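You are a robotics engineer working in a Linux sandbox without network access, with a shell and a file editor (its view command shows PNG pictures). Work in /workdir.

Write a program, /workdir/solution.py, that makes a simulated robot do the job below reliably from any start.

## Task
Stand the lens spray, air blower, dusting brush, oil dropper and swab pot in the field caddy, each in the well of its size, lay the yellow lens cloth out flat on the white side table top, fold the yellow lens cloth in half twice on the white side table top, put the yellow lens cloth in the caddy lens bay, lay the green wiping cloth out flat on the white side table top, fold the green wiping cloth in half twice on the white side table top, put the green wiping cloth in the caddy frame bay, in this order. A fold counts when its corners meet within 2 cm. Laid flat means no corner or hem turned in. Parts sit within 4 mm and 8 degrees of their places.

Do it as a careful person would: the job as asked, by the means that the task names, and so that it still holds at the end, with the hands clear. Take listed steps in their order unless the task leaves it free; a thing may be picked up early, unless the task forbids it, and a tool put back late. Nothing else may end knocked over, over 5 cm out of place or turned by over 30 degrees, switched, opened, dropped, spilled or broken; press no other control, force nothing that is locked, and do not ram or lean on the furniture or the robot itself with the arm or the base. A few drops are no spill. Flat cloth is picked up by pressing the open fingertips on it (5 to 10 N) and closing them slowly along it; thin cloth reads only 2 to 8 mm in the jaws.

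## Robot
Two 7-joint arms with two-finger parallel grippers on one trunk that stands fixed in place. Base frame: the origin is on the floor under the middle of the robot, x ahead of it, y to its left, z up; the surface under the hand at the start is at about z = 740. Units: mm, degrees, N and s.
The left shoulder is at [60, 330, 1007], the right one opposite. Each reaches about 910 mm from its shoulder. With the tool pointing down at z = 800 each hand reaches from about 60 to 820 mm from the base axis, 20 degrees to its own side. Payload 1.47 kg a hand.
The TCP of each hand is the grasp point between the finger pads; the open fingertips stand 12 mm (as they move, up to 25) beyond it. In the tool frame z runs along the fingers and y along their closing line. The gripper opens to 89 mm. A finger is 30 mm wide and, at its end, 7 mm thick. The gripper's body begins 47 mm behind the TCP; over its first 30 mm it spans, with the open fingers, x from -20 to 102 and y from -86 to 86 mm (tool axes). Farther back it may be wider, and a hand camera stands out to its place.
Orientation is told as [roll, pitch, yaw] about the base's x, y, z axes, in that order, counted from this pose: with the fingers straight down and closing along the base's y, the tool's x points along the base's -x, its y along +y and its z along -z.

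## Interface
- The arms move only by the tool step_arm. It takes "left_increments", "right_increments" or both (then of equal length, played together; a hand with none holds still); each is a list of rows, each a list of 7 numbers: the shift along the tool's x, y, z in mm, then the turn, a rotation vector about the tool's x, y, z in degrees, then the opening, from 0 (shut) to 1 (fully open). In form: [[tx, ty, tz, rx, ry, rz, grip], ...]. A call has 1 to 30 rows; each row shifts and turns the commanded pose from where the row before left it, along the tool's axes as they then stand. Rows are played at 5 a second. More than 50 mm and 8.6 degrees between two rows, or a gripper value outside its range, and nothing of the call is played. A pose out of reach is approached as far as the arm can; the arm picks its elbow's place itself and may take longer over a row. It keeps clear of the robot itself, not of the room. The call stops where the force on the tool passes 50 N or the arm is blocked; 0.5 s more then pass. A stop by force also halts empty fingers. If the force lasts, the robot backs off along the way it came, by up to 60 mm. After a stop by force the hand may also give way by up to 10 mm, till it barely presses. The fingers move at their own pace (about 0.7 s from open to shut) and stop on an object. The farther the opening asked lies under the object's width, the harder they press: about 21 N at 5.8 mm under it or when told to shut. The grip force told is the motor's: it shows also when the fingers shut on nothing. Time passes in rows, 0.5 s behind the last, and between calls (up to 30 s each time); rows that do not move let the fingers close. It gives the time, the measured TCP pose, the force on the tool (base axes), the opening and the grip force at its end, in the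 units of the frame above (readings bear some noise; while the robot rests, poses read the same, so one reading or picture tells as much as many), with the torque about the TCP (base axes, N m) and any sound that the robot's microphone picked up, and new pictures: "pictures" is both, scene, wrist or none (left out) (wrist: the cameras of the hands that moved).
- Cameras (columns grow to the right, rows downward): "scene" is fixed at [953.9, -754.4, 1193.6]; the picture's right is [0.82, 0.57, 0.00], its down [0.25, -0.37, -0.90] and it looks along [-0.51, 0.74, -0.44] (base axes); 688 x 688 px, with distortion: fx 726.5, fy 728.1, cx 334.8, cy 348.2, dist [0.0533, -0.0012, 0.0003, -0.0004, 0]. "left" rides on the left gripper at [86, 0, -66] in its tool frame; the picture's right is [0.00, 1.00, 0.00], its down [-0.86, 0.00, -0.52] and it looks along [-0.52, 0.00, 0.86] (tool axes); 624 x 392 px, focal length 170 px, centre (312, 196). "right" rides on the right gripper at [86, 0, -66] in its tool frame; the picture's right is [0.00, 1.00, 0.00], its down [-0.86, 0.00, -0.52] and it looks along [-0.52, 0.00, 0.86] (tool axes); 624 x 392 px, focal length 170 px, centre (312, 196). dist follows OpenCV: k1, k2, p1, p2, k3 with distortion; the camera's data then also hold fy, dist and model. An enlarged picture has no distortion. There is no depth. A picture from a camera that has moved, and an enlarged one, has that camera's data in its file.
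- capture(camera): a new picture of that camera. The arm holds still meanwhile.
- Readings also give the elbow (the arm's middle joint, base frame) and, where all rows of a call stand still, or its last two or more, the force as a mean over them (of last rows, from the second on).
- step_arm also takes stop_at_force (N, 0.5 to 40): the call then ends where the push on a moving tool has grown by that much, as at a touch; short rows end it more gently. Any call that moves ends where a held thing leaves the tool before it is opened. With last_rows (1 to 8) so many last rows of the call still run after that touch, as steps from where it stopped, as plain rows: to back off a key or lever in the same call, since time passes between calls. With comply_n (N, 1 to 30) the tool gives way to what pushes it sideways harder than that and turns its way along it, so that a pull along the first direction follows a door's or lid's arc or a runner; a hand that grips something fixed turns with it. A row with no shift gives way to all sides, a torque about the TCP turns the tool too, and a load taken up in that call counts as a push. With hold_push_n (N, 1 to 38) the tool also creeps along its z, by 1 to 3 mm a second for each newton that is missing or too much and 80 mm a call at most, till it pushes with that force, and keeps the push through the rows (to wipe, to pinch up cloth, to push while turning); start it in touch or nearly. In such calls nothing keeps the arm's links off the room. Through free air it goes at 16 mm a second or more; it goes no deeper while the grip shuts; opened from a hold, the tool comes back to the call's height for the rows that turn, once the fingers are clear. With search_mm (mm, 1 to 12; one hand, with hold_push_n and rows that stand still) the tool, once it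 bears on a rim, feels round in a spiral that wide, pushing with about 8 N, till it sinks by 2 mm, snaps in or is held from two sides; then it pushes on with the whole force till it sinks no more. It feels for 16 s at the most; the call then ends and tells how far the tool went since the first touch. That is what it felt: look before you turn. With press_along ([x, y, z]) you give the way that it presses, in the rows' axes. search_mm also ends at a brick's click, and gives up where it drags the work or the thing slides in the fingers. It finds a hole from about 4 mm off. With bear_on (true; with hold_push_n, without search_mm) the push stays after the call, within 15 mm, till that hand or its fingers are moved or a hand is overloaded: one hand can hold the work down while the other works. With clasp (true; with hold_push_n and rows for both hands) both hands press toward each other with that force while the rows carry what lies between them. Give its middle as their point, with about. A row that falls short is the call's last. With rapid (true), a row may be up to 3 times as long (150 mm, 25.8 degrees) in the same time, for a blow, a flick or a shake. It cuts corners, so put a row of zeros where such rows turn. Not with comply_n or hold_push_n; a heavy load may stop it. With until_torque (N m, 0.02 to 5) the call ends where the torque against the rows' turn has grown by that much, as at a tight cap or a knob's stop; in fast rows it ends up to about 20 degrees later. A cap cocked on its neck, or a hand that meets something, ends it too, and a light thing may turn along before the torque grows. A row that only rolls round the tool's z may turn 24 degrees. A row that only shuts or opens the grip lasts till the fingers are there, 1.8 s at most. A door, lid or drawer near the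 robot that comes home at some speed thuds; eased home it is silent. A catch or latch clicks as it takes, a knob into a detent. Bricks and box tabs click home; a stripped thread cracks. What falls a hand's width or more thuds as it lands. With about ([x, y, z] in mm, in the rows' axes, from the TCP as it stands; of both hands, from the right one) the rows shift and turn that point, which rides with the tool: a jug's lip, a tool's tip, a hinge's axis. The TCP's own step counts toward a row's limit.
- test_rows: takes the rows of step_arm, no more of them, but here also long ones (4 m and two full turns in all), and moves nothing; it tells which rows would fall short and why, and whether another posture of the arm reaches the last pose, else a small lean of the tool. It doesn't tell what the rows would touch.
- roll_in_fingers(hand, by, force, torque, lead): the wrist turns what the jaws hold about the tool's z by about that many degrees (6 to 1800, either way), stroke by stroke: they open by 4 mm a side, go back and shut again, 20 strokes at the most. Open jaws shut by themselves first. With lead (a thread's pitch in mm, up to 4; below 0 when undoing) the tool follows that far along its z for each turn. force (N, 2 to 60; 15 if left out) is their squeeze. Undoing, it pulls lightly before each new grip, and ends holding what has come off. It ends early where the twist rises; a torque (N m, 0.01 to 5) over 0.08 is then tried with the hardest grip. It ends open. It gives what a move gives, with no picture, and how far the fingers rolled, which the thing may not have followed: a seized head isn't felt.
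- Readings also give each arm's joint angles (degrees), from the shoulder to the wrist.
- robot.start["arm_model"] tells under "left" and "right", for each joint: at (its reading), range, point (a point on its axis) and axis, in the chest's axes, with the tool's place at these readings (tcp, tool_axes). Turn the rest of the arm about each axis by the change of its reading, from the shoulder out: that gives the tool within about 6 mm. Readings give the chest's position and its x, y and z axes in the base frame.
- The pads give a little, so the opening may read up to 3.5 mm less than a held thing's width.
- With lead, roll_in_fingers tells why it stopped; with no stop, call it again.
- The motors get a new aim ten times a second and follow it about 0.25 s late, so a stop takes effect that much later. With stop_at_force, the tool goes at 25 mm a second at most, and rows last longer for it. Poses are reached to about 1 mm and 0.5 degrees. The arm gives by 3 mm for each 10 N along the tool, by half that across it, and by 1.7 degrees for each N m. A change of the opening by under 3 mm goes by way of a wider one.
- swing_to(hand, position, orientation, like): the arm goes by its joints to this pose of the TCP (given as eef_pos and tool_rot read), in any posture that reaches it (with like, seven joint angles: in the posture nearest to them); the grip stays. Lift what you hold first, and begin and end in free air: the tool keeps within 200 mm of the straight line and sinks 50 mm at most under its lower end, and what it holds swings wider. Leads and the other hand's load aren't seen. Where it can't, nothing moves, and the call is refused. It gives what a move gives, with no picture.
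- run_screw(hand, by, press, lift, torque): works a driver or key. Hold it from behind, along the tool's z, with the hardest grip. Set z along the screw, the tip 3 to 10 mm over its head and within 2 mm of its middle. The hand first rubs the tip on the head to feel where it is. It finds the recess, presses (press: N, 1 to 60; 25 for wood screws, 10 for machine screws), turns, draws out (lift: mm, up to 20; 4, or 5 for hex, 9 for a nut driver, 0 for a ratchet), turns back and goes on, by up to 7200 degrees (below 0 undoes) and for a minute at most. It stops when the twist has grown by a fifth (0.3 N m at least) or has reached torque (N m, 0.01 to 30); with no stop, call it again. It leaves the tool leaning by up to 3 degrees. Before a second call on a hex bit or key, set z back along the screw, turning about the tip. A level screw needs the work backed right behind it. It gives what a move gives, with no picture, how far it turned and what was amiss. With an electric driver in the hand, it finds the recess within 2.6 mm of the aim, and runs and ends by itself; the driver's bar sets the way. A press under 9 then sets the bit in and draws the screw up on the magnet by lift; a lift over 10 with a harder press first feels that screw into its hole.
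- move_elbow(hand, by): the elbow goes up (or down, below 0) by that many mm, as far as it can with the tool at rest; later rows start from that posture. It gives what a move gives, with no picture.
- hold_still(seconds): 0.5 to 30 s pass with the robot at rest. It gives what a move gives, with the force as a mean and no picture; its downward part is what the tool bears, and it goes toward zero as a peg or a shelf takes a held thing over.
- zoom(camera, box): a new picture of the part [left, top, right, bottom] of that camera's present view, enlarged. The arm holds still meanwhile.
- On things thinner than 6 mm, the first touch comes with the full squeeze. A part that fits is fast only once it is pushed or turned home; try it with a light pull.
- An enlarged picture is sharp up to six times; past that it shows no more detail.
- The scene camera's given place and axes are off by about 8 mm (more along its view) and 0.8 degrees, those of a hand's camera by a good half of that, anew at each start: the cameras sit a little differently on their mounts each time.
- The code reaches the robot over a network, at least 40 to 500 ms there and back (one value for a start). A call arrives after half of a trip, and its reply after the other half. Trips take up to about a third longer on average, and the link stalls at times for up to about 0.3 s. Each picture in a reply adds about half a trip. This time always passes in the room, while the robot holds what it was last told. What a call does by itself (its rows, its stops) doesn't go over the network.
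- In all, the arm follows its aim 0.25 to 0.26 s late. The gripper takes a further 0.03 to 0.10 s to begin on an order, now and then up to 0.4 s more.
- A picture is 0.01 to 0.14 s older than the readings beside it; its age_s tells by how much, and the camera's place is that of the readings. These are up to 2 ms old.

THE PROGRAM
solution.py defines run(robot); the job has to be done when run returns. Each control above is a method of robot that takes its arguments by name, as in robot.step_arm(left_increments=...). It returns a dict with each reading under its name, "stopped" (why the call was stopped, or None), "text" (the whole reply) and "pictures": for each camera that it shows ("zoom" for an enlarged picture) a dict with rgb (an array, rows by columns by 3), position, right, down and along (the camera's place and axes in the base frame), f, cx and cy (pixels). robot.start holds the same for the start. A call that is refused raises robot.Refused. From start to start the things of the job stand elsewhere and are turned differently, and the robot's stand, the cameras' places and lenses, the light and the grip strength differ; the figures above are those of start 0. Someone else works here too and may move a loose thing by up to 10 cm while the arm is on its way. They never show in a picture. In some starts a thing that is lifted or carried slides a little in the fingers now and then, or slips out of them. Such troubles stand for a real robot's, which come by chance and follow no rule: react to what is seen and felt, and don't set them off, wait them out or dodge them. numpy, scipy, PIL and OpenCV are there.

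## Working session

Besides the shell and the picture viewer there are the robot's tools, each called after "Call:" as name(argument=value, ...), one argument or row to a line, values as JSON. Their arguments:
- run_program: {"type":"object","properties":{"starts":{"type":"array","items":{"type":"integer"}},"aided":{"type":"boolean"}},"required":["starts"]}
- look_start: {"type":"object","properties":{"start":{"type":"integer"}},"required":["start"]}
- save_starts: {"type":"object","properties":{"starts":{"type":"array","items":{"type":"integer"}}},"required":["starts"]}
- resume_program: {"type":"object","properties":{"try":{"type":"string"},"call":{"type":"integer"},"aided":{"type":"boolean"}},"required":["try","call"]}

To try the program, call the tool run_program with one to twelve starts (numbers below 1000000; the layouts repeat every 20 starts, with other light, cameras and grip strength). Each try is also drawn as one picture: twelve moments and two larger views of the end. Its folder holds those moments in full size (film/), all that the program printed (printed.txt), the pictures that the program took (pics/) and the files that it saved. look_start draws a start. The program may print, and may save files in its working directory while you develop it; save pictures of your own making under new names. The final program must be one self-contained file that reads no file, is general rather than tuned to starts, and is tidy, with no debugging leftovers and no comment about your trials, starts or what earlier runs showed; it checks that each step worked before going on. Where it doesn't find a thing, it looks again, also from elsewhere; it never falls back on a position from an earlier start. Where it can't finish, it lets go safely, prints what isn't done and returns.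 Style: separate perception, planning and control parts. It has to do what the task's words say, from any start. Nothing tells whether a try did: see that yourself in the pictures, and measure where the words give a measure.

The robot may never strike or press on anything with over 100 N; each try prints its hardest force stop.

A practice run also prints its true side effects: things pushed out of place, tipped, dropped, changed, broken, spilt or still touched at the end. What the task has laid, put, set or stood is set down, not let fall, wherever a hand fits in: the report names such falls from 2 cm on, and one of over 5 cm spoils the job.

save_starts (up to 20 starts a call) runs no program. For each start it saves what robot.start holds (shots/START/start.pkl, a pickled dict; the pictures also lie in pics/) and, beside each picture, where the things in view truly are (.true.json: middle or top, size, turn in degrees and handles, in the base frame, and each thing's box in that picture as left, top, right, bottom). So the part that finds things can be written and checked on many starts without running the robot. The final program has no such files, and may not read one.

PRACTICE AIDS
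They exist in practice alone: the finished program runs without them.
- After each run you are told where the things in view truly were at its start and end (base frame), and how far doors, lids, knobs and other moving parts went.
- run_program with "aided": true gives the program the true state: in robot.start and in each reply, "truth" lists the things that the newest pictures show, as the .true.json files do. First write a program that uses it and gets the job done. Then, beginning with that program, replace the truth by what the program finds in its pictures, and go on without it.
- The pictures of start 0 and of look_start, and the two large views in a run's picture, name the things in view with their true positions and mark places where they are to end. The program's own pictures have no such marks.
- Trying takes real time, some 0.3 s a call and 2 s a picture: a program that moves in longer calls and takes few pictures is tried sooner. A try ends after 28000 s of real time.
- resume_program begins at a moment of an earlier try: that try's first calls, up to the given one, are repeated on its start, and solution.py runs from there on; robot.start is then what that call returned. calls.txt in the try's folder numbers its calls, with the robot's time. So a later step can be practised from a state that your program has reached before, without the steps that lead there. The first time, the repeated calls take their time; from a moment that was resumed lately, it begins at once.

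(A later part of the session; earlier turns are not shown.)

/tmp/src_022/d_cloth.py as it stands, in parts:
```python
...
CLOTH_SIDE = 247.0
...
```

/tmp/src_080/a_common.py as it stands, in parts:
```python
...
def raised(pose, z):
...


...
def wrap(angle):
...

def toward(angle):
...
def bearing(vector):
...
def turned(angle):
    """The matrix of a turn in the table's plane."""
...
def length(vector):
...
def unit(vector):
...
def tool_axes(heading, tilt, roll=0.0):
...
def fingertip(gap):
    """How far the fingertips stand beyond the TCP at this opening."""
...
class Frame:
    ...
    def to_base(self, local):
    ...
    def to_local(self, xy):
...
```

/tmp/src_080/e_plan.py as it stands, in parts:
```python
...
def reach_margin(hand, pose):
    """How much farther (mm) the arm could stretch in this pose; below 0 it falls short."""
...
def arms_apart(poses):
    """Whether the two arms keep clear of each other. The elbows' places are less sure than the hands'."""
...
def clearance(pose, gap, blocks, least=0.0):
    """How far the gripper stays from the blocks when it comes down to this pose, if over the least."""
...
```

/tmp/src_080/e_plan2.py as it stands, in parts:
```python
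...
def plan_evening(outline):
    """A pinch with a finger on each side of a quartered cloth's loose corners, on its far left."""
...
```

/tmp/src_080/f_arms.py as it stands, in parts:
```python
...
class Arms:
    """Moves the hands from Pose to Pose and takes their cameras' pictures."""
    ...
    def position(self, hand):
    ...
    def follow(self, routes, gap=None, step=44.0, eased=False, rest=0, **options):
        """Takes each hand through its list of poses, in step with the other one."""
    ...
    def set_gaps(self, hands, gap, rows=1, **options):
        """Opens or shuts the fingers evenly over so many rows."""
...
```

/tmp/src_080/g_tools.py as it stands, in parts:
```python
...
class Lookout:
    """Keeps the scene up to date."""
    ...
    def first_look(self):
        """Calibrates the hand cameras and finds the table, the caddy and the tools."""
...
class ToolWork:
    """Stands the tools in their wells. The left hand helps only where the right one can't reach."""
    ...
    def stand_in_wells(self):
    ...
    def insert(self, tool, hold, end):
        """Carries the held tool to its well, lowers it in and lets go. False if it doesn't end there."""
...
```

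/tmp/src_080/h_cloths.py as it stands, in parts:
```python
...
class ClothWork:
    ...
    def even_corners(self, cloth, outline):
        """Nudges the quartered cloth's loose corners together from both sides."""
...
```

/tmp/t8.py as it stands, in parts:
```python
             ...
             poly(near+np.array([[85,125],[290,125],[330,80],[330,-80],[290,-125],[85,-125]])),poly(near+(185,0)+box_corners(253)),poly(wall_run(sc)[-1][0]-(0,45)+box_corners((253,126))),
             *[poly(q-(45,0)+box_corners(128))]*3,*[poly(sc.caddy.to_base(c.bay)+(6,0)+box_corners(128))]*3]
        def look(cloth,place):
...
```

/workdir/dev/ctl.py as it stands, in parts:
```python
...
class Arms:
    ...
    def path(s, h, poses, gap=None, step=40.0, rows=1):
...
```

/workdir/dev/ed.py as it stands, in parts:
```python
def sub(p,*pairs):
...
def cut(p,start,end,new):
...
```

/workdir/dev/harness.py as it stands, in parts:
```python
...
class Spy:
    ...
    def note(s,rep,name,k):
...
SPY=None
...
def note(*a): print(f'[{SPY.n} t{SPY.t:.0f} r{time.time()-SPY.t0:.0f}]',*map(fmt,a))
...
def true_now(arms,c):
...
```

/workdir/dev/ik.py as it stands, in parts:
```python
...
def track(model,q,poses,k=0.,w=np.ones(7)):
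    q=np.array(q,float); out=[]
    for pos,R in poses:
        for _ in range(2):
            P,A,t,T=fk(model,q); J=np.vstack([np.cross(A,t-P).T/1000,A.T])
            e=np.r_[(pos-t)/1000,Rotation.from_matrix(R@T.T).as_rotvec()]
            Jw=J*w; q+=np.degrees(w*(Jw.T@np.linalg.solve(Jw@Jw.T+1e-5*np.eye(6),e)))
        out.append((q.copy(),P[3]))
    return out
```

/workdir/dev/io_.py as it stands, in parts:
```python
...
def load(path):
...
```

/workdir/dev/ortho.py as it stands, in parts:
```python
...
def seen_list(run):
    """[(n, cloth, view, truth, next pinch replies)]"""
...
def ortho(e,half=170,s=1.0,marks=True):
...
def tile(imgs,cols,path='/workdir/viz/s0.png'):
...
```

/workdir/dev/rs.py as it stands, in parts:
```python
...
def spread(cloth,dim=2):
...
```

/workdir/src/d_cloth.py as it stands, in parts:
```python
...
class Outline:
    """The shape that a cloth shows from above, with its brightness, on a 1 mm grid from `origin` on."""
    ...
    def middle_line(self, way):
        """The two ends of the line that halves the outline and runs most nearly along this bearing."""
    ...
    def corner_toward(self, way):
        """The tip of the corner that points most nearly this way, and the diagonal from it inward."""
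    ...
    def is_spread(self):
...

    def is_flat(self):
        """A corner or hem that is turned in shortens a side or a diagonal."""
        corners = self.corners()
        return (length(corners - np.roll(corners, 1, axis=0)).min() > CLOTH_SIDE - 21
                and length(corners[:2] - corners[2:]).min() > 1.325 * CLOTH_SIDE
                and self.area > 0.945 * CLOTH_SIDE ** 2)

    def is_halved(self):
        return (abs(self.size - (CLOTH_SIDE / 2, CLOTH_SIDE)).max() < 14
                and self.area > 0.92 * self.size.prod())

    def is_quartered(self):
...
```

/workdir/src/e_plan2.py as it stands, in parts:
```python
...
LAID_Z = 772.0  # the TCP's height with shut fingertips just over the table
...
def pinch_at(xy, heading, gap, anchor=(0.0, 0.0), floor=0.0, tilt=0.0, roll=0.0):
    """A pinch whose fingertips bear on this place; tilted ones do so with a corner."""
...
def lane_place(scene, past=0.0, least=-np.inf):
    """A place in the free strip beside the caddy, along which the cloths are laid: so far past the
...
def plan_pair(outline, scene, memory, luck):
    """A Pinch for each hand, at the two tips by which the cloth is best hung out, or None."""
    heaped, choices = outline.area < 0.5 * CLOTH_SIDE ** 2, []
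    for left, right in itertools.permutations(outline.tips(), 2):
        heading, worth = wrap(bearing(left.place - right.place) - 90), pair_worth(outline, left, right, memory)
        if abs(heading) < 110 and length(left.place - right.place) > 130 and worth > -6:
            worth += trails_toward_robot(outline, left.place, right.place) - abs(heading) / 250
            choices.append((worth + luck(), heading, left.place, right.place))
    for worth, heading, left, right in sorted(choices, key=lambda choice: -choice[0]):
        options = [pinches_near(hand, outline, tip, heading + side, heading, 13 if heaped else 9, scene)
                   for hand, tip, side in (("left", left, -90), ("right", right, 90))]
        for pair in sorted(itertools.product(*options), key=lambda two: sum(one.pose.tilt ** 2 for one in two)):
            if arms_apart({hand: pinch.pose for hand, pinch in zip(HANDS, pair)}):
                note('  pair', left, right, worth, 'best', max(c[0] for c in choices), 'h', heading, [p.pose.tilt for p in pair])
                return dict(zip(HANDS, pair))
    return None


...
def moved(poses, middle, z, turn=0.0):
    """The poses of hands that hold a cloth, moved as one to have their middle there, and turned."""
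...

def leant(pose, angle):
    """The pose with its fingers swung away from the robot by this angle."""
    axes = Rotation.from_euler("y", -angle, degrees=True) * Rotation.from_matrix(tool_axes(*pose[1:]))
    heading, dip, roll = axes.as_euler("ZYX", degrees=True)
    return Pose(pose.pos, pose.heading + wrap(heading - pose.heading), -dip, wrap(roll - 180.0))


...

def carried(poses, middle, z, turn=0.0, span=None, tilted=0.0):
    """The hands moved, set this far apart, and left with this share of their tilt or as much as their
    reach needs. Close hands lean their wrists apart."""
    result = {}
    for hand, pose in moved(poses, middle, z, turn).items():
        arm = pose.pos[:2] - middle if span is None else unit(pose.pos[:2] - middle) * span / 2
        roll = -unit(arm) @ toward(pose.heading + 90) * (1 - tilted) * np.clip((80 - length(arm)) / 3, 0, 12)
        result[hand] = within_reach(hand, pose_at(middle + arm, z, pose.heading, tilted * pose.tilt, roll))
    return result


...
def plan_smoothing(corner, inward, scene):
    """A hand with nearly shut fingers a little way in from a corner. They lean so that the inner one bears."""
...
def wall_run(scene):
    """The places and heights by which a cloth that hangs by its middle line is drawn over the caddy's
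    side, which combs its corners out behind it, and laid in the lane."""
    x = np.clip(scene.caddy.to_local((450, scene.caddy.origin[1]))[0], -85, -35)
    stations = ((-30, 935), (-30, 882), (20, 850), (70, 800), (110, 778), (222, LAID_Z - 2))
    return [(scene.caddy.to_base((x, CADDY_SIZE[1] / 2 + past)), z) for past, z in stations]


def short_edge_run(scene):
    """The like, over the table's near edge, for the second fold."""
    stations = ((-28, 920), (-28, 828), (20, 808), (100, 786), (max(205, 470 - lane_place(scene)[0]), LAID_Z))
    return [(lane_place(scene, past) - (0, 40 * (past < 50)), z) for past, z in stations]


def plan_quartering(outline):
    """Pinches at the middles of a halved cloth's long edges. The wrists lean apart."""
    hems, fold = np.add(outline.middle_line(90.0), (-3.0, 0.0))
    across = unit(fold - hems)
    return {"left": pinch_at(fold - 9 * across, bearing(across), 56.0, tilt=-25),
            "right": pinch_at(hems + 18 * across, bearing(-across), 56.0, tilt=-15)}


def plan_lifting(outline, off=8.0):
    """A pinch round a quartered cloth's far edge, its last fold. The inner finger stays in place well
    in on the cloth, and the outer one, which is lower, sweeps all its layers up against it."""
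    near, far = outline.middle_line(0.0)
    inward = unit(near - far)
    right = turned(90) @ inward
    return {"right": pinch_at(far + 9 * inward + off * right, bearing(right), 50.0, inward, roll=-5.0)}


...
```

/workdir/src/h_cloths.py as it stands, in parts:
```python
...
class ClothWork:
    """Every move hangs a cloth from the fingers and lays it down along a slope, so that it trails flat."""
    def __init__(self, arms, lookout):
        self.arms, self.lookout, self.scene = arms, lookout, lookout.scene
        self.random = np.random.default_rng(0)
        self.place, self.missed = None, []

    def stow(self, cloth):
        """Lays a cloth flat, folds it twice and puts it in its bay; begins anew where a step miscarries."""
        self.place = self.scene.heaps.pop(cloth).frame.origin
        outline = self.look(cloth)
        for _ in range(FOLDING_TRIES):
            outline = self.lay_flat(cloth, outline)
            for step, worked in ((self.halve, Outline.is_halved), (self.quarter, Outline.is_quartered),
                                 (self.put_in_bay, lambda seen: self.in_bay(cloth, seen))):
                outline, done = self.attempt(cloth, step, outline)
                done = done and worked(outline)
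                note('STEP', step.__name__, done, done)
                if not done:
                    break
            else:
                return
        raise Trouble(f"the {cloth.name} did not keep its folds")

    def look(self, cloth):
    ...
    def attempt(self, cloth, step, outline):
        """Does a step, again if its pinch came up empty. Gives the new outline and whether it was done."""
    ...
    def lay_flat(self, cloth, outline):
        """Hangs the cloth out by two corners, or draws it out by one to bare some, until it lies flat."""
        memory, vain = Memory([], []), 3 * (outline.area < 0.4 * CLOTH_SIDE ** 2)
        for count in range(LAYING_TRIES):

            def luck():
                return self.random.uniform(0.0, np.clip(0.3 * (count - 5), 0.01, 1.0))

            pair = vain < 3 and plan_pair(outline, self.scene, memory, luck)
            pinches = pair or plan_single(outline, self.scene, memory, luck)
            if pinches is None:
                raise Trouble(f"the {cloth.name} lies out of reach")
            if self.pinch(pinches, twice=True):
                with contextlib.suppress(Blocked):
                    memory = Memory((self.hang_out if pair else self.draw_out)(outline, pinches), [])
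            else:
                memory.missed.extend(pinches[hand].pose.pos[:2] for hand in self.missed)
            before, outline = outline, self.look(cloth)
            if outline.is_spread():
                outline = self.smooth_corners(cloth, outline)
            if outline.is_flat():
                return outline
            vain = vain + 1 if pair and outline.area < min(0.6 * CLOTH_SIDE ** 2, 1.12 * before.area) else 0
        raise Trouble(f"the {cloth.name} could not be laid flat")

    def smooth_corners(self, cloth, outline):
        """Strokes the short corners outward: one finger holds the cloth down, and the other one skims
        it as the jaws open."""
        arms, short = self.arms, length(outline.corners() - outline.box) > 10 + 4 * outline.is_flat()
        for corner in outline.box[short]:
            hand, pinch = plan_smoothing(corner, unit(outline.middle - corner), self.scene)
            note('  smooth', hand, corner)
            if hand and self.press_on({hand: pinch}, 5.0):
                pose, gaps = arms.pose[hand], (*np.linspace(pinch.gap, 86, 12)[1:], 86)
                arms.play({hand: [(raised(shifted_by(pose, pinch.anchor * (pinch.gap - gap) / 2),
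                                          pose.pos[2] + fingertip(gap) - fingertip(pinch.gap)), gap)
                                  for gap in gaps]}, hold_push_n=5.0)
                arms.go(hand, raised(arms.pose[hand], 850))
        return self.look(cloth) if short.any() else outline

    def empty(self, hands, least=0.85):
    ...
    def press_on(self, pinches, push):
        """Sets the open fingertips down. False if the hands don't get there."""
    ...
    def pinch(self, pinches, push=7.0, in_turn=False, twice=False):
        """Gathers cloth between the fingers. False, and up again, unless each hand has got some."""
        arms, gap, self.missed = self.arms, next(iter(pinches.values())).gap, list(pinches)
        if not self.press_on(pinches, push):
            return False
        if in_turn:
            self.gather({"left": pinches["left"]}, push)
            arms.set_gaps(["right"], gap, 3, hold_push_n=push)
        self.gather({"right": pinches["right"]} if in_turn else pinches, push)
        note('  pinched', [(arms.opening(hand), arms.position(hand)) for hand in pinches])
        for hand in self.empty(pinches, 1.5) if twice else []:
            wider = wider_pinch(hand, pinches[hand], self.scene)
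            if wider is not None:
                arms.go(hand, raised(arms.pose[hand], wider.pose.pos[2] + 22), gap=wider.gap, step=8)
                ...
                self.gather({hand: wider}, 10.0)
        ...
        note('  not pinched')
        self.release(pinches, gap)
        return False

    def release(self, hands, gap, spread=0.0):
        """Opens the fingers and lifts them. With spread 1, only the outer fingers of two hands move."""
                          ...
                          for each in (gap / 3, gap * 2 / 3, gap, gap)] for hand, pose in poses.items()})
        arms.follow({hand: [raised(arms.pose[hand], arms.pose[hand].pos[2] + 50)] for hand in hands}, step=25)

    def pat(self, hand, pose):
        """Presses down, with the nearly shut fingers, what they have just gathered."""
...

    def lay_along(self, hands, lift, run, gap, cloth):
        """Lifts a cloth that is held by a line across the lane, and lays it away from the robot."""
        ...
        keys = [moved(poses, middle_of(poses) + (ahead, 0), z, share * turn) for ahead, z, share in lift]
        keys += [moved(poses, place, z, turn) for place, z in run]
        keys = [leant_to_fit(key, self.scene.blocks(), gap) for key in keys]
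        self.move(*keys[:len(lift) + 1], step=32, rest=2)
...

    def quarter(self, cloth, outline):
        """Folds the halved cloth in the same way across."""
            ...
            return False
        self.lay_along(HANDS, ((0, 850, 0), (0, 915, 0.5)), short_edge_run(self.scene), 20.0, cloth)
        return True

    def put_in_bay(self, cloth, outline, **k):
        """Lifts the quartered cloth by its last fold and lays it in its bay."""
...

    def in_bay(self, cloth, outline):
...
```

```bash
cd /workdir; grep -h -B1 "STOP" runs/082*/printed.txt | cut -c1-190 | head -50; cat > /tmp/q5.py <<'E'
import glob,re,sys,json,numpy as np
M=lambda s:[np.array(json.loads(x)) for x in re.findall(r'\[\[.*?\]\]',s)]
f=lambda M:' '.join('%3d,%3d'%tuple(r) for r in M)
QQ=[];FF=[];CC=[]
for d in sorted(glob.glob(f'/workdir/runs/{sys.argv[1]}*')):
    L=open(d+'/printed.txt').read().split('\n')
    for i,l in enumerate(L):
        seg=L[:i][::-1]; g=lambda k,n=0:[x for x in seg if k in x][n]
        if 'STEP quarter' in l:
            H2=M(g('hangs'))[-1]; Q=M(g('SEEN'))[-1]; A=M(g('SEEN',1))[-1]; B=M(g('SEEN',2))[-1]
            m=B.mean(0); o=np.lexsort((B[:,1]<m[1],B[:,0]>m[0]))
            dd=lambda M:np.array([M[o[1]]-M[o[0]],M[o[3]]-M[o[2]]])
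            gaps=re.findall(r'\((\d+\.\d)\d ',g('pinched')); Q0=(Q-Q.mean(0))[o,:2]
            print(d[-3:],g('SEEN').split()[4][0],'F',f(dd(A)[:,:2]),'|Q',','.join(gaps).ljust(8),'hang',f(np.c_[-H2[o,2],H2[o,1]]),' land',f(Q0))
            if abs(Q0).max()<30: QQ.append(Q0); FF.append(dd(A)[:,:2])
        if ' TR P' in l:
            a,b=M(l)[:2]; H=M(g('hangs'))[-1]; gaps=re.findall(r'\((\d+\.\d)\d ',g('pinched')); b0=(b-b.mean(0))[o,:2]
            print('       ',l.split(' TR ')[1].split()[0].ljust(3),gaps[0],' '*14,'hang',f(np.c_[-H[o,2],H[o,1]]),' bay ',f(b0))
            if abs(b0).max()<30: CC.append(b0-Q0)
for n,X in (('F',FF),('Q',QQ),('bay-Q',CC)): print(n,'mean',f(np.mean(X,0)),'sd',f(np.std(X,0)))
E
python3 /tmp/q5.py 082
```

```text
[49 t106 r107]   closed 25.10 [-0.6,0.2,0.0] [0.3,-0.2,1.0]
  [50] STOP: stopped in row 12 (right hand): the held thing left the tool; the commanded pose is now the measured one
--
[113 t225 r370]   smooth left [706.0,-52.2]
  [118] STOP: stopped in row 3 (left hand): the held thing left the tool; the commanded pose is now the measured one
--
[274 t582 r1219]   pinched ((1.50 [556.7,72.5,766.5]) (1.70 [634.7,0.7,767.5]))
  [275] STOP: stopped in row 16 (left hand): the held thing left the tool; the commanded pose is now the measured one
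--
  [147] > right hand out of reach, approached as far as the arm can: row 17 (row 17: the arm would meet the other arm; short by 6.0 mm and 1.0 degrees)
  [148] STOP: stopped in row 1 (left hand): the arm was blocked (arm near the other arm); the commanded pose is now the measured one
--
[181 t421 r798] TR XYs tab green [[417.0,10.0,742.0],[422.0,8.0,741.0],[428.0,4.0,741.0],[445.0,0.0,741.0]] [[420.0,9.0,745.0],[424.0,8.0,741.0],[430.0,6.0,741.0],[446.0,2.0,741.0]]
  [186] STOP: stopped in row 3 (right hand): the held thing left the tool; the commanded pose is now the measured one
--
[284 t658 r1350]   release ((0.00 [535.4,73.3,766.3]) (3.20 [606.3,2.3,766.6]))
  [287] STOP: stopped in row 6 (right hand): the force on the tool passed its limit at 68 N (the readings are from after the stop) (hand on the other arm); the commanded pose
  [288] STOP: stopped in row 4 (right hand): the force on the tool passed its limit at 51 N (the readings are from after the stop) (hand on the other arm); the commanded pose
--
[374 t854 r1781]   smooth left [640.8,-45.7]
  [379] STOP: stopped in row 3 (left hand): the held thing left the tool; the commanded pose is now the measured one
--
[494 t1124 r2342]   smooth left [646.9,-38.6]
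  [499] STOP: stopped in row 3 (left hand): the held thing left the tool; the commanded pose is now the measured one
[499 t1135 r2354]   smooth left [633.8,211.1]
  [504] STOP: stopped in row 3 (left hand): the held thing left the tool; the commanded pose is now the measured one
--
[150 t276 r480]   smooth left [329.1,199.4]
  [155] STOP: stopped in row 3 (left hand): the held thing left the tool; the commanded pose is now the measured one
--
[138 t255 r448]   smooth left [583.1,-3.3]
  [143] STOP: stopped in row 3 (left hand): the held thing left the tool; the commanded pose is now the measured one
--
[133 t272 r488]   smooth left [335.4,236.8]
  [138] STOP: stopped in row 3 (left hand): the held thing left the tool; the commanded pose is now the measured one
--
[348 t731 r1439]   smooth left [595.9,261.4]
  [355] STOP: stopped in row 3 (left hand): the held thing left the tool; the commanded pose is now the measured one
--
[511 t1074 r2266]   smooth left [597.1,254.1]
  [518] STOP: stopped in row 3 (left hand): the held thing left the tool; the commanded pose is now the measured one
220 g F   4,  0   2,  0 |Q 4.4,7.4  hang 138,-63 122,-66 131,-63 128,-69  land -10,  2  -2,  4   3,  0   9, -5
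        P20 9.5                hang 138,-49 117,-31 134,-47 135,-48  bay   -9,  2   4,  6   3, -4   2, -4
220 y F   5, -2   2, -1 |Q 10.5,8.7 hang 133,-57 122,-62 132,-66 124,-70  land  -9,  3   6,  3  -5,  0   9, -8
        P8  7.7                hang 124,-44 109,-51 132,-54 135,-53  bay    0,  6  13,  1  -4, -1  -8, -6
221 g F   5, -2   4, 10 |Q 9.4,3.8  hang 127,-72 120,-50 140,-68 127,-74  land   0, -6   6, 21  -9, -2   2,-11
        P20 4.2                hang 117,-40 104,-23 131,-31 132,-34  bay    3, -6  15, 16  -7, -3 -11, -7
221 y F -15, -5 -12,-22 |Q 8.3,2.8  hang 113,-61 127,-62 151,-30 123,-58  land  14,-14  -7,-13 -15, 28   8,  0
221 y F  -5, 11 -12,  1 |Q 8.3,2.2  hang 124,-60 120,-55 142,-65 123,-60  land   1,  0   4,  5 -13, -2   7, -3
        P8  8.2                hang 215, 45 118,-60 190,131 131,-49  bay  -61,  6  32,-75  14,126  14,-56
222 g F  -7,  0  -3, -9 |Q 3.7,5.3  hang 132,-58 130,-60 130,-43 117,-55  land -10, -4 -11,-12   4, 13  17,  3
        P20 8.5                hang 119,-46 113,-58 115,-35 108,-46  bay   -4,  0  -2,-11   1,  9   4,  2
222 y F  13, 12   1, -3 |Q 4.0,3.0  hang 131,-63 102,-63 126,-60 100,-75  land -14,  1   6,  6 -11,  7  18,-15
        P20 7.9                hang 182,104 112,-39 175,111 118,-56  bay  -14, 85  17,-80 -12, 84   9,-89
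224 g F  13, -7   9,  8 |Q 7.2,6.7  hang 124,-76 104,-77 124,-72 127,-71  land  -5, -1   7, -4   0,  3  -2,  2
        P20 8.0                hang 120,-46 105,-44 120,-42 121,-45  bay   -3,  0   7,  0  -1,  1  -1, -1
224 y F  -3,-12  -6,  0 |Q 2.8,3.1  hang 126,-61 122,-71 128,-75 114,-74  land  -9,  9 -11,  2   1, -6  19, -5
        P20 5.6                hang 111,-42 111,-44 119,-50 108,-48  bay    0,  5  -2,  2  -5, -3   8, -4
227 g F  -2, -3  -7, -3 |Q 4.0,4.6  hang 131,-60 129,-59 132,-67 120,-63  land  -6,  2 -11,  4   0, -1  17, -5
        P8  5.9                hang 111,-52 112,-54 113,-56 104,-44  bay   -3,  2  -8,  2  -1, -3  12, -1
228 g F  -2, -3  -7,  0 |Q 6.2,4.4  hang 127,-65 109,-77 130,-68 117,-60  land  -2,  1  -2,  0  -4,  0  10, -2
        P20 4.6                hang 119,-49 106,-58 118,-61 133,-49  bay    0,  5  13, -3  -1, -2 -10,  1
228 y F  -4, -2  -6,  3 |Q 8.4,2.7  hang 122,-62 122,-69 132,-81 118,-72  land  -2,  7   0, -1 -10, -3  12, -2
        P8  8.2                hang 118,-27 121,-36 146,-42 129,-47  bay    9, 12   4,  3 -15, -4   0,-11
229 g F   5, -1   2,  0 |Q 4.5,4.0  hang 138,-59 123,-67 130,-64 128,-68  land -12,  6   0,  4   4, -3   8, -6
        P8  9.1                hang 183,113 128,-41 191,129 138,-54  bay  -47, 72  -5,-73  64, 85 -11,-84
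229 y F  11, -2   4,  2 |Q 4.1,3.3  hang 130,-67 112,-61 129,-65 124,-72  land  -6,  1  11,  5  -5,  1   0, -7
        P20 3.8                hang 119,-47 104,-41 124,-42 134,-29  bay   -2, -3  11,  3  -3, -1  -4,  2
230 g F   0, -2 -13, 11 |Q 3.7,4.6  hang 129,-64 117,-73 131,-63 113,-47  land  -5, -1   1, -9  -3,  1   6, 10
        P20 6.9                hang 110,-58 107,-59 116,-46 114,-38  bay    2, -7  -1, -8   1,  2  -2, 12
230 y F   7,  0   6, -1 |Q 10.0,8.1 hang 129,-65 111,-60 128,-70 125,-72  land  -9,  6   7,  7  -5,  0   6,-13
        P20 3.3                hang 124,-47 109,-40 123,-49 136,-46  bay    0,  1  12,  1   0, -1 -11, -1
233 g F  -2, -4  -3, -4 |Q 9.7,3.7  hang 127,-66  96,-87 132,-77 120,-76  land  -5, 11   5, -1  -5, -3   5, -7
        P20 8.5                hang 117,-42 104,-54 123,-62 125,-56  bay    2,  9   6,  2  -3, -8  -4, -3
233 y F   6, -3   3,-13 |Q 9.3,8.8  hang 175,  6 124,-49 174, 12 131,-64  land -21, 35  23,-27 -22, 40  21,-48
233 y F   7,  2   3, -4 |Q 3.5,3.2  hang 131,-62 118,-60 129,-59 128,-63  land  -6,  2   9,  2  -2,  1   0, -5
        P8  8.0                hang 120,-65 105,-56 119,-65 120,-70  bay   -6,  1   8,  8  -1, -2  -1, -8
235 g F   6,  0   1,  0 |Q 3.8,4.5  hang 128,-62 115,-59 127,-68 126,-64  land -11,  8  -5, 13   4, -9  12,-12
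        P20 9.0                hang 189,130 117,-28 189,130 127,-60  bay  -64, 92  17,-78  41, 77   5,-91
235 y F   7, -2   3, -1 |Q 3.1,2.7  hang 126,-71 112,-71 129,-64 126,-68  land  -9,  3   3,  3   0,  0   6, -6
        P20 8.5                hang 128,-54 114,-31 128,-53 129,-54  bay   -6,  0   4,  7   0, -2   0, -4
236 g F  -2, -5  -1, -6 |Q 11.2,8.2 hang 125,-62 122,-69 134,-72 128,-69  land  -1,  7  -3,  4  -3, -4   7, -7
        P8  4.2                hang 111,-55 106,-61 134,-62 123,-70  bay    7,  5   5,  4 -12, -1   0, -8
236 y F   6, -6   3,  2 |Q 11.5,2.9 hang 125,-69 115,-62 139,-62 129,-73  land   0,  0  12,  1  -9,  3  -3, -5
        P20 8.2                hang 125,-24 111,-24 135,-14 139,-42  bay    0,  2  12,  5  -6,  7  -6,-14
238 g F  -3,  2  -4,-12 |Q 3.1,9.1  hang 151,-12 125,-49 173, 13 136,-53  land  -3, 13  18,-30 -26, 46  10,-30
238 g F  31, 13   0, -9 |Q 3.5,4.3  hang 129,-43  98,-34 130,-47 127,-58  land -11,  0  18, 10  -7,  3   0,-14
        P20 4.2                hang 124,-44 100,-31 126,-41 124,-54  bay   -6, -1  17, 11  -5,  2  -4,-11
238 y F   9, -1   5,  0 |Q 2.7,8.7  hang 147,-43 122,-63 141,-45 133,-63  land -11,  5  14,-15  -8, 18   4, -9
        P20 8.5                hang 189,116 114,-46 168,118 141,-24  bay  -52, 52  31,-82  19, 82   0,-52
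F mean   3,  0  -1, -1 sd   8,  5   5,  6
Q mean  -5,  2   2,  1  -4,  1   7, -5 sd   5,  5   7,  8   5,  8   6,  5
bay-Q mean   4,  0   4,  0   0, -1  -8,  1 sd   3,  3   4,  3   3,  2   5,  5
```

```bash
cd /workdir; cat > /tmp/v6.py <<'E'
import sys; sys.path.insert(0,'/workdir/dev')
from ortho import *
imgs=[]
for d in sorted(glob.glob(f'/workdir/runs/{sys.argv[1]}*')):
    S=seen_list(os.path.basename(d)); N=[int(l[1:].split()[0]) for l in open(d+'/printed.txt') if sys.argv[2] in l]
    for n in N:
        i=max(i for i,e in enumerate(S) if e['n']<=n); S[i]['pinch']=None
        imgs+=[ortho(S[i],90,1.6)]
tile(imgs[int(sys.argv[3]):][:15],5)
E
python3 /tmp/v6.py 082 "STEP quarter" 0
```

```text
(no output)
```

View /workdir/viz/s0.png

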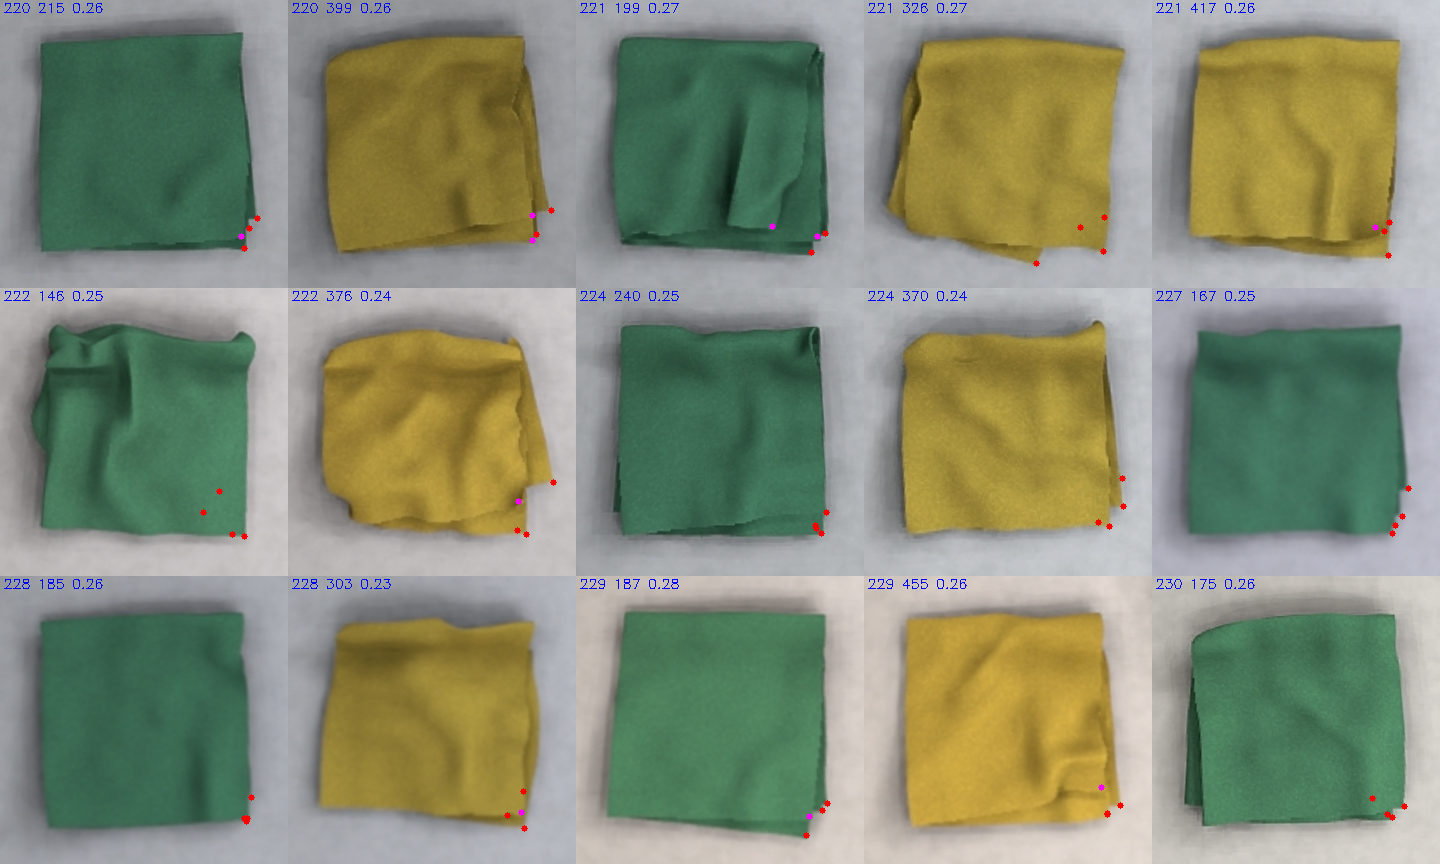

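```bash
cd /workdir; grep -n -B9 -A3 "hand on the other arm" runs/082_start227/printed.txt | cut -c1-220 | head -18; grep -n -B6 -A6 "arm near the other" runs/082_start224/printed.txt | cut -c1-220; cat > /tmp/v7.py <<'E'
import sys; sys.path.insert(0,'/workdir/dev')
from ortho import *
imgs=[]
for run,a,b in (('082_start227',350,510),('082_start229',300,420)):
    S=[e for e in seen_list(run) if a<e['n']<b]; imgs+=[ortho(e,170,.6) for e in S]
tile(imgs[:28],7)
import pickle
for run,ns in (('082_start227',(285,286,287,288,289)),('082_start224',(145,146,147,148,149))):
    L=pickle.load(open(f'/workdir/runs/{run}/log.pkl','rb'))['log']
    for n in ns:
        r=L[n]['rep']; print(n,L[n]['name'],[(r.get(h+'_eef_pos'),r.get(h+'_tool_rot'),r.get(h+'_elbow')) for h in HANDS])
E
python3 /tmp/v7.py
```

```text
112-[271 t621 r1235]   again right 0.10
113-[271 t621 r1235]   not pinched
114-[271 t621 r1235]   release ((2.40 [507.6,180.5,766.0]) (0.10 [525.8,76.0,766.4]))
115-[276 t631 r1253] SEEN yellow 31842 [152.1,272.5] [15.1,82.9,13.1,20.1] open 0.51 top 760.0 [[488,216,741],[566,164,741],[599,-48,741],[501,42,745]] 
116-[276 t631 r1253]   pair [496.3,92.4] [600.3,-43.6] -3.61 best -0.38 h 37.41 (0 0)
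117-[280 t640 r1276]   pinched ((0.50 [532.3,76.7,766.7]) (3.20 [605.7,2.1,766.6]))
118-[284 t658 r1350]   again left 0.00
119-[284 t658 r1350]   not pinched
120-[284 t658 r1350]   release ((0.00 [535.4,73.3,766.3]) (3.20 [606.3,2.3,766.6]))
121:  [287] STOP: stopped in row 6 (right hand): the force on the tool passed its limit at 68 N (the readings are from after the stop) (hand on the other arm); the commanded pose
122:  [288] STOP: stopped in row 4 (right hand): the force on the tool passed its limit at 51 N (the readings are from after the stop) (hand on the other arm); the commanded pose
123-[289 t666 r1368] SEEN yellow 30910 [153.1,246.0] [5.7,64.0,25.2,7.5] open 0.49 top 764.0 [[472,195,741],[565,171,741],[582,-26,741],[521,21,742]] 
124-[289 t666 r1368]   pair [474.8,199.7] [585.8,-14.3] 0.32 best 0.32 h 27.42 (0 0)
125-[293 t676 r1390]   pinched ((2.00 [507.0,161.6,765.9]) (2.00 [600.2,30.6,767.5]))
56-[130 t267 r444]   smooth left [329.7,49.1]
57-[140 t283 r467] SEEN green 62551 [255.3,255.8] [8.1,10.9,8.2,7.8] open 0.95 top 754.0 [[331,53,741],[334,299,741],[581,300,741],[574,54,754]] 
58-[144 t306 r521]   pinched ((2.10 [361.9,173.4,766.9]) (2.60 [585.4,175.8,767.9]))
59-  [146] > taken
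60-[146 t310 r540]   hangs [[-143,-11,-137],[-139,-4,-136],[108,8,-143],[105,-17,-134]]
61-  [147] > right hand out of reach, approached as far as the arm can: row 17 (row 17: the arm would meet the other arm; short by 6.0 mm and 1.0 degrees)
62:  [148] STOP: stopped in row 1 (left hand): the arm was blocked (arm near the other arm); the commanded pose is now the measured one
63-  [148] > the left wrist leant on something, up to 8 N
64-  [149] > left hand out of reach, approached as far as the arm can: row 5 (row 5: the arm would meet the other arm; short by 12.0 mm and 0.0 degrees)
65-  [150] > right hand out of reach, approached as far as the arm can: row 1 (row 1: the arm would meet the other arm; short by 20.0 mm and 0.0 degrees)
66-  [151] > right hand out of reach, approached as far as the arm can: row 1 (row 1: the arm would meet the other arm; short by 41.0 mm and 0.0 degrees)
67-  [152] > left hand out of reach, approached as far as the arm can: row 1 (row 1: the arm would meet the other arm; short by 31.0 mm and 0.0 degrees)
68-  [152] > right hand out of reach, approached as far as the arm can: row 1 (row 1: the arm would meet the other arm; short by 46.0 mm and 2.0 degrees)
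285 step_arm [([535.1, 75.9, 766.1], [2.7, 0.8, -143.0], [135.3, 87.9, 1160.9]), ([609.7, -2.3, 767.2], [-0.2, 0.4, -143.1], [286.3, -221.9, 1168.5])]
286 step_arm [([530.8, 77.8, 807.7], [2.4, 0.8, -142.7], [119.7, 93.9, 1179.8]), ([605.4, -1.2, 808.8], [-0.4, -0.1, -143.1], [274.3, -229.7, 1185.9])]
287 step_arm [([513.4, 39.8, 936.3], [3.8, 2.8, -150.6], [78.4, 126.7, 1224.3]), ([581.4, -45.3, 941.7], [0.0, 1.1, -152.3], [212.1, -263.6, 1252.3])]
288 step_arm [([492.5, 23.4, 951.1], [2.2, 5.1, -162.9], [59.2, 135.3, 1231.2]), ([536.8, -81.2, 952.2], [1.5, 2.8, -161.4], [161.0, -284.6, 1283.1])]
289 zoom [(None, None, None), (None, None, None)]
145 step_arm [([340.9, -17.8, 933.4], [0.2, 4.6, -179.6], [-68.2, 146.9, 1201.3]), ([565.1, -14.6, 929.7], [0.4, 9.9, -179.5], [208.7, -283.2, 1259.5])]
146 capture [(None, None, None), (None, None, None)]
147 step_arm [([342.7, 231.2, 769.1], [0.4, -4.3, -179.7], [31.7, 165.3, 1251.4]), ([562.1, 232.5, 770.8], [0.0, 28.5, -179.5], [246.6, -115.9, 1098.2])]
148 step_arm [([342.8, 232.6, 769.5], [0.3, -4.4, -179.6], [33.1, 167.6, 1254.8]), ([560.8, 233.4, 772.1], [0.0, 28.5, -179.4], [246.6, -114.8, 1098.6])]
149 step_arm [([342.3, 231.1, 851.1], [0.3, -4.4, -179.6], [-32.5, 160.9, 1235.7]), ([560.9, 232.6, 863.5], [0.0, 28.3, -179.5], [289.6, -160.8, 1094.9])]
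```

View /workdir/viz/s0.png

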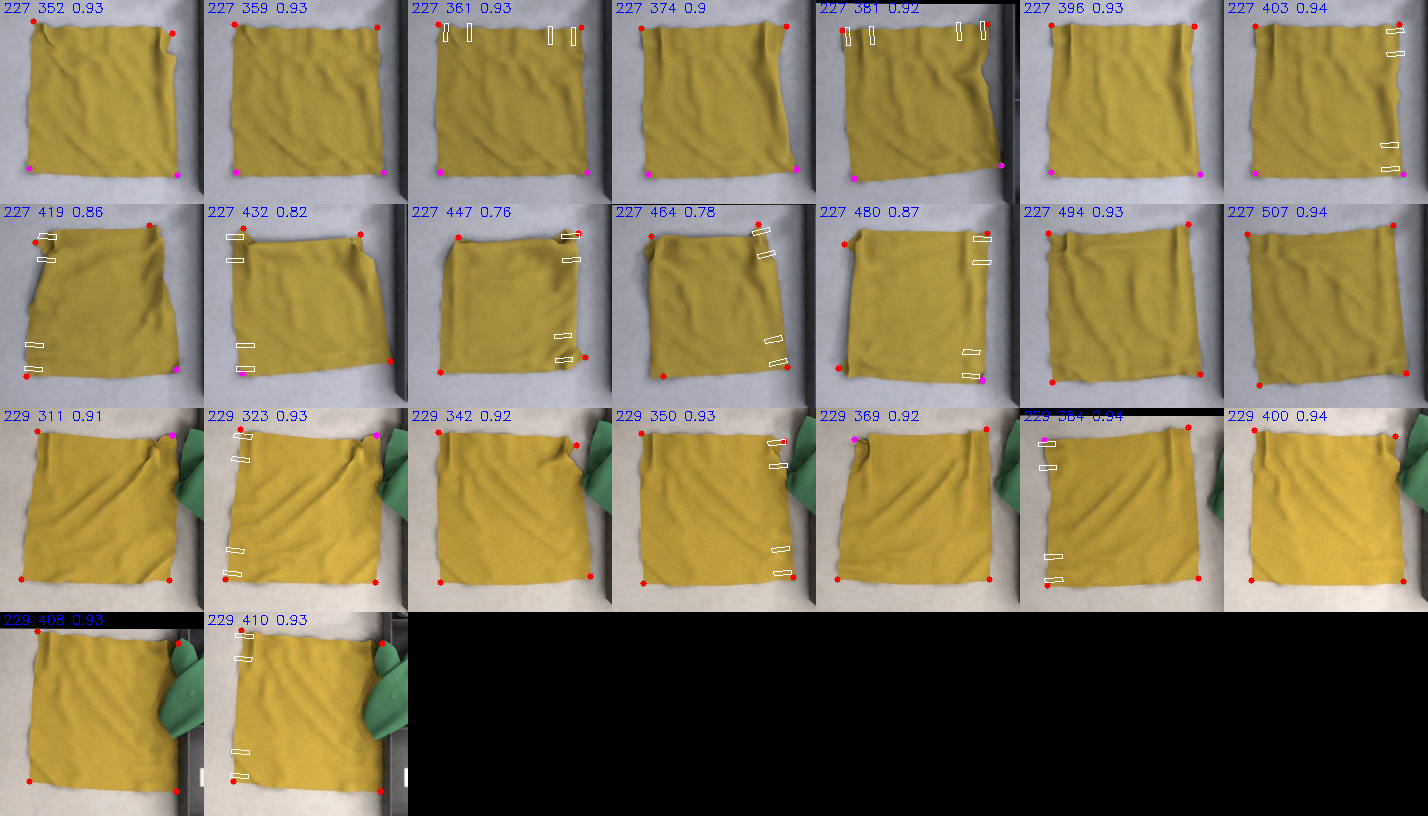

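```bash
cd /workdir; cat > /tmp/e2.py <<'E'
import sys; sys.path.insert(0,'/workdir/dev')
from ed import *
cut('src/d_cloth.py','    def is_flat(self):','    def is_halved','''    def is_flat(self, worn=1.0):
        """A corner or hem that is turned in shortens a side or a diagonal. So, a little, do the creases
        of a cloth that is worn (0 to 1) from handling."""
        corners = self.corners()
        return (length(corners - np.roll(corners, 1, axis=0)).min() > CLOTH_SIDE - 18 - 6 * worn
                and length(corners[:2] - corners[2:]).min() > (1.335 - 0.025 * worn) * CLOTH_SIDE
                and self.area > (0.95 - 0.03 * worn) * CLOTH_SIDE ** 2)

''')
sub('src/h_cloths.py',('''            if outline.is_spread():
                outline = self.smooth_corners(cloth, outline)
            if outline.is_flat():
                return outline
''','''            for _ in range(2):
                if outline.is_spread() and not outline.is_flat(worn=-0.7):
                    outline = self.smooth_corners(cloth, outline)
                if outline.is_flat(worn=np.clip((self.lays - 3) / 4, 0, 1)):
                    return outline
'''),
("            before, outline = outline, self.look(cloth)\n","            before, outline, self.lays = outline, self.look(cloth), self.lays + 1\n"),
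("self.place, self.missed = None, []","self.place, self.missed, self.lays = None, [], 0"),
("        self.place = self.scene.heaps.pop(cloth).frame.origin\n","        self.place, self.lays = self.scene.heaps.pop(cloth).frame.origin, 0\n"),
('''        arms, short = self.arms, length(outline.corners() - outline.box) > 10 + 4 * outline.is_flat()
        for corner in outline.box[short]:
            hand, pinch = plan_smoothing(corner, unit(outline.middle - corner), self.scene)
''','''        arms, missing = self.arms, outline.corners() - outline.box
        short = length(missing) > max(11, 0.6 * length(missing).max())
        for corner, way in zip(outline.box[short], unit(missing[short])):
            hand, pinch = plan_smoothing(corner, unit(unit(outline.middle - corner) + 1.2 * way), self.scene)
'''),
("        self.release(pinches, gap)\n        return False","        self.release(pinches, gap, spread=twice)\n        return False"),
('''        for hand in self.empty(pinches, 1.5) if twice else []:
''','''        roomy = len(pinches) == 1 or length(arms.position("left") - arms.position("right")) > 125
        for hand in self.empty(pinches, 1.5) if twice and roomy else []:
'''),
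("arms.follow({hand: [raised(arms.pose[hand], arms.pose[hand].pos[2] + 50)] for hand in hands}, step=25)",
 "arms.follow({hand: [drawn_back(arms.pose[hand], 50)] for hand in hands}, step=25)"),
('def lay_along(self, hands, lift, run, gap, cloth):','def lay_along(self, hands, lift, run, gap, cloth, lean=0.0):'),
('''        keys += [moved(poses, place, z, turn) for place, z in run]
''','''        keys += [leant(moved(poses, place, z, turn), lean) for place, z in run]
'''),
('''    def quarter(self, cloth, outline):''','''    def quarter(self, cloth, outline, **k):'''),
("plan_quartering(outline)","plan_quartering(outline, **k)"),
("short_edge_run(self.scene), 20.0, cloth)","short_edge_run(self.scene), 20.0, cloth, lean=-27.0)"),
('''    def put_in_bay''','''    def even_corners(self, cloth, outline):
        """Nudges the quartered cloth's loose corners together from both sides, and pats them down."""
        pinch = plan_evening(outline)
        if not self.press_on({"right": pinch}, 3.0):
            return False
        self.arms.set_gaps(["right"], 24.0, 10, hold_push_n=3.0)
        self.release(["right"], pinch.gap)
        note('  unpatted', true_now(self.arms, cloth))
        self.pat("right", pinch.pose)
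        return True

    def put_in_bay'''),
("                                 (self.put_in_bay,","                                 (self.even_corners, Outline.is_quartered),\n                                 (self.put_in_bay,"))
cut('src/e_plan2.py','def leant(pose','def carried','''def drawn_back(pose, by):
    return pose._replace(pos=pose.pos - by * tool_axes(*pose[1:])[:, 2])


def leant(poses, angle):
    """The hands swung about their fingertips, so that the fingers point this much farther ahead."""
    result = {}
    for hand, pose in poses.items():
        axes = Rotation.from_euler("y", -angle, degrees=True) * Rotation.from_matrix(tool_axes(*pose[1:]))
        heading, dip, roll = axes.as_euler("ZYX", degrees=True)
        tips = drawn_back(pose, -fingertip(0)).pos
        swung = Pose(tips, pose.heading + wrap(heading - pose.heading), -dip, wrap(roll - 180.0))
        result[hand] = drawn_back(swung, fingertip(0))
    return result


def leant_to_fit(poses, blocks, gap):
    """Hands that are side by side, leant as far as reach and room need."""
    def fit(trial):
        return min(min(reach_margin(hand, pose) / 2, clearance(pose, gap, blocks), 6)
                   for hand, pose in trial.items())

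    trials = [leant(poses, angle) for angle in sorted(range(-39, 40, 3), key=abs)]
    return next((trial for trial in trials if fit(trial) == 6), None) or max(trials, key=fit)


''')
sub('src/e_plan2.py',
("            if arms_apart({hand: pinch.pose for hand, pinch in zip(HANDS, pair)}):\n","            poses = {hand: pinch.pose for hand, pinch in zip(HANDS, pair)}\n            if arms_apart(poses) and length(poses[\"left\"].pos - poses[\"right\"].pos) > 118:\n"),
('''    stations = ((-30, 935), (-30, 882), (20, 850), (70, 800), (110, 778), (222, LAID_Z - 2))
''','''    end = np.clip(185 - scene.caddy.to_base((x, CADDY_SIZE[1] / 2))[1], 170, 210)
    stations = ((-30, 935), (-30, 882), (20, 850), (70, 800), (110, 778), (end, LAID_Z - 2))
'''),
("(max(205, 470 - lane_place(scene)[0]), LAID_Z))","(max(205, 470 - lane_place(scene)[0]), LAID_Z + 6))"),
("def plan_quartering(outline):","def plan_quartering(outline, gap=56.0):"),
("bearing(across), 56.0","bearing(across), gap"),("bearing(-across), 56.0","bearing(-across), gap"))
cut('src/e_plan2.py','def plan_lifting',None,'''def plan_evening(outline):
    """A pinch with a finger on each side of a quartered cloth's loose corners, on its near right."""
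    tip, inward = outline.corner_toward(toward(-135))
    return pinch_at(tip + 10 * inward, bearing(inward), 80.0)


def plan_lifting(outline, inner=36.0, drag=1.5):
    """A pinch round a quartered cloth's far edge, its last fold. The inner finger bears well in on the
    cloth, and the outer one, which is lower, sweeps all its layers up against it."""
    near, far = outline.middle_line(0.0)
    inward = unit(near - far)
    right = turned(90) @ inward
    return {"right": pinch_at(far + (inner / 2 - 9) * inward + 18 * right, bearing(right), inner + 14, drag * inward, roll=-5.0)}


def bay_run(scene, cloth, inner=36.0, drag=1.5):
    """The places and heights by which a hanging, quartered cloth is drawn over the near wall of its bay."""
    stations = ((-30, 935), (-30, 885), (20, 850), (70, 805), (100, 787), (168 - inner, LAID_Z + CADDY_FLOOR + 2))
    return [(scene.caddy.to_base(np.add(cloth.bay, (past - BAY_SIZE[0] / 2, -13))), z) for past, z in stations]
''')
E
python3 /tmp/e2.py
cat > dev/x3.py <<'E'
from rs import *
import harness, random
def series(w,c):
    o=w.look(c); o=w.lay_flat(c,o); gap=random.choice((56.,44.)); inner,drag=random.choice(((36.,1.5),(46.,1.4),(46.,1.0)))
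    o,done=w.attempt(c,w.halve,o); note('STEP halve',done,o.is_halved())
    if not (done and o.is_halved()): return False
    o,done=w.attempt(c,functools.partial(w.quarter,gap=gap),o); note('STEP quarter',done,o.is_quartered()); note('TR','G%d'%gap)
    if not (done and o.is_quartered()) or spread(c)>48: return False
    o,done=w.attempt(c,w.even_corners,o); note('STEP even',done,o.is_quartered()); C0=corners(c).copy()
    o,done=w.attempt(c,functools.partial(w.put_in_bay,inner=inner,drag=drag),o); ok=w.in_bay(c,o); note('STEP put_in_bay',done,ok); note('TR','P%d/%.1f'%(inner,drag),'carry',c.colour,C0,corners(c),w.scene.caddy.to_local(o.box)-c.bay)
    return ok
def body(robot):
    lib.LAYING_TRIES=9
    arms=Arms(robot); lo=Lookout(arms); w=ClothWork(arms,lo); lo.first_look(); ToolWork(arms,lo).stand_in_wells()
    for c in CLOTHS*2:
        w.place=lo.scene.heaps.pop(c).frame.origin if c in lo.scene.heaps else lo.scene.caddy.to_base(c.bay); w.lays=0
        while time.time()-harness.SPY.t0<1650:
            try:
                if series(w,c): break
            except Trouble as t: note('TROUBLE',t)
E
sed -e 's/x2/x3/g' -e 's/box_corners(128))\]\*3,/box_corners(128))]*2,/' -e 's/box_corners(128))\]\*3\]/box_corners(128))]]/' /tmp/t8.py > /tmp/t9.py; python3 /tmp/t9.py; python3 /tmp/t9.py 1 8; printf "import sys; sys.path.insert(0,'/workdir/dev')\nfrom x3 import *\ndef run(robot): wrapped(robot,body)\n" > solution.py; grep -n "^def \(drawn_back\|leant\|sweep\)" src/*.py
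```

```text
True 0 True 0 0 [610.  98.] lean -12 calls 173 max elbow y 243 j6 27 0 [] [] 5
True 0 True 0 1 [660.  98.] lean -10 calls 176 max elbow y 244 j6 33 0 [] [] 6
True 0 True 0 4 [560. 198.] lean -12 calls 204 max elbow y 247 j6 26 0 [] [] 8
True 0 True 0 5 [560.  98.] lean -14 calls 208 max elbow y 252 j6 23 0 [] [] 8
True 0 True 0 8 [510.  99.] lean -19 calls 203 max elbow y 257 j6 23 0 [] [] 8
True 0 True 0 10 [510. 148.] lean -23 calls 196 max elbow y 256 j6 25 0 [] [] 8
  hangs 0
  hangs 0 (-0.00 -0.00 -27.81 -27.81 -27.81 -27.81 -24.75)
  unpatted 
  hangs 0 (-5.00 -5.00 -5.00 -5.00 -5.00 -5.00 -5.00 -5.00 -5.00)
True 0   hangs 0
  hangs 0 (-0.00 -0.00 -27.81 -27.81 -27.81 -27.81 -24.75)
  unpatted 
  hangs 0 (-5.00 -5.00 -5.00 -5.00 -5.00 -5.00 -5.00 -5.00 4.00)
True 0 1 [660.  98.] lean -10 calls 176 max elbow y 244 j6 33 0 [] [] 6
  hangs 0
  hangs 0 (0.00 0.00 -27.81 -27.81 -27.81 -27.81 -27.81)
  unpatted 
  hangs 0 (-5.00 -5.00 -5.00 -5.00 -5.00 -5.00 -5.00 -5.00 -5.00)
True 0   hangs 0
  hangs 0 (0.00 0.00 -27.81 -27.81 -27.81 -27.81 -27.81)
  unpatted 
  hangs 0 (-5.00 -5.00 -5.00 -5.00 -5.00 -5.00 -5.00 -5.00 4.00)
True 0 8 [510.  99.] lean -19 calls 203 max elbow y 257 j6 23 0 [] [] 8
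src/e_plan2.py:23:def sweep(pose, pinch, wide, gaps):
src/e_plan2.py:141:def drawn_back(pose, by):
src/e_plan2.py:145:def leant(poses, angle):
src/e_plan2.py:157:def leant_to_fit(poses, blocks, gap):
```

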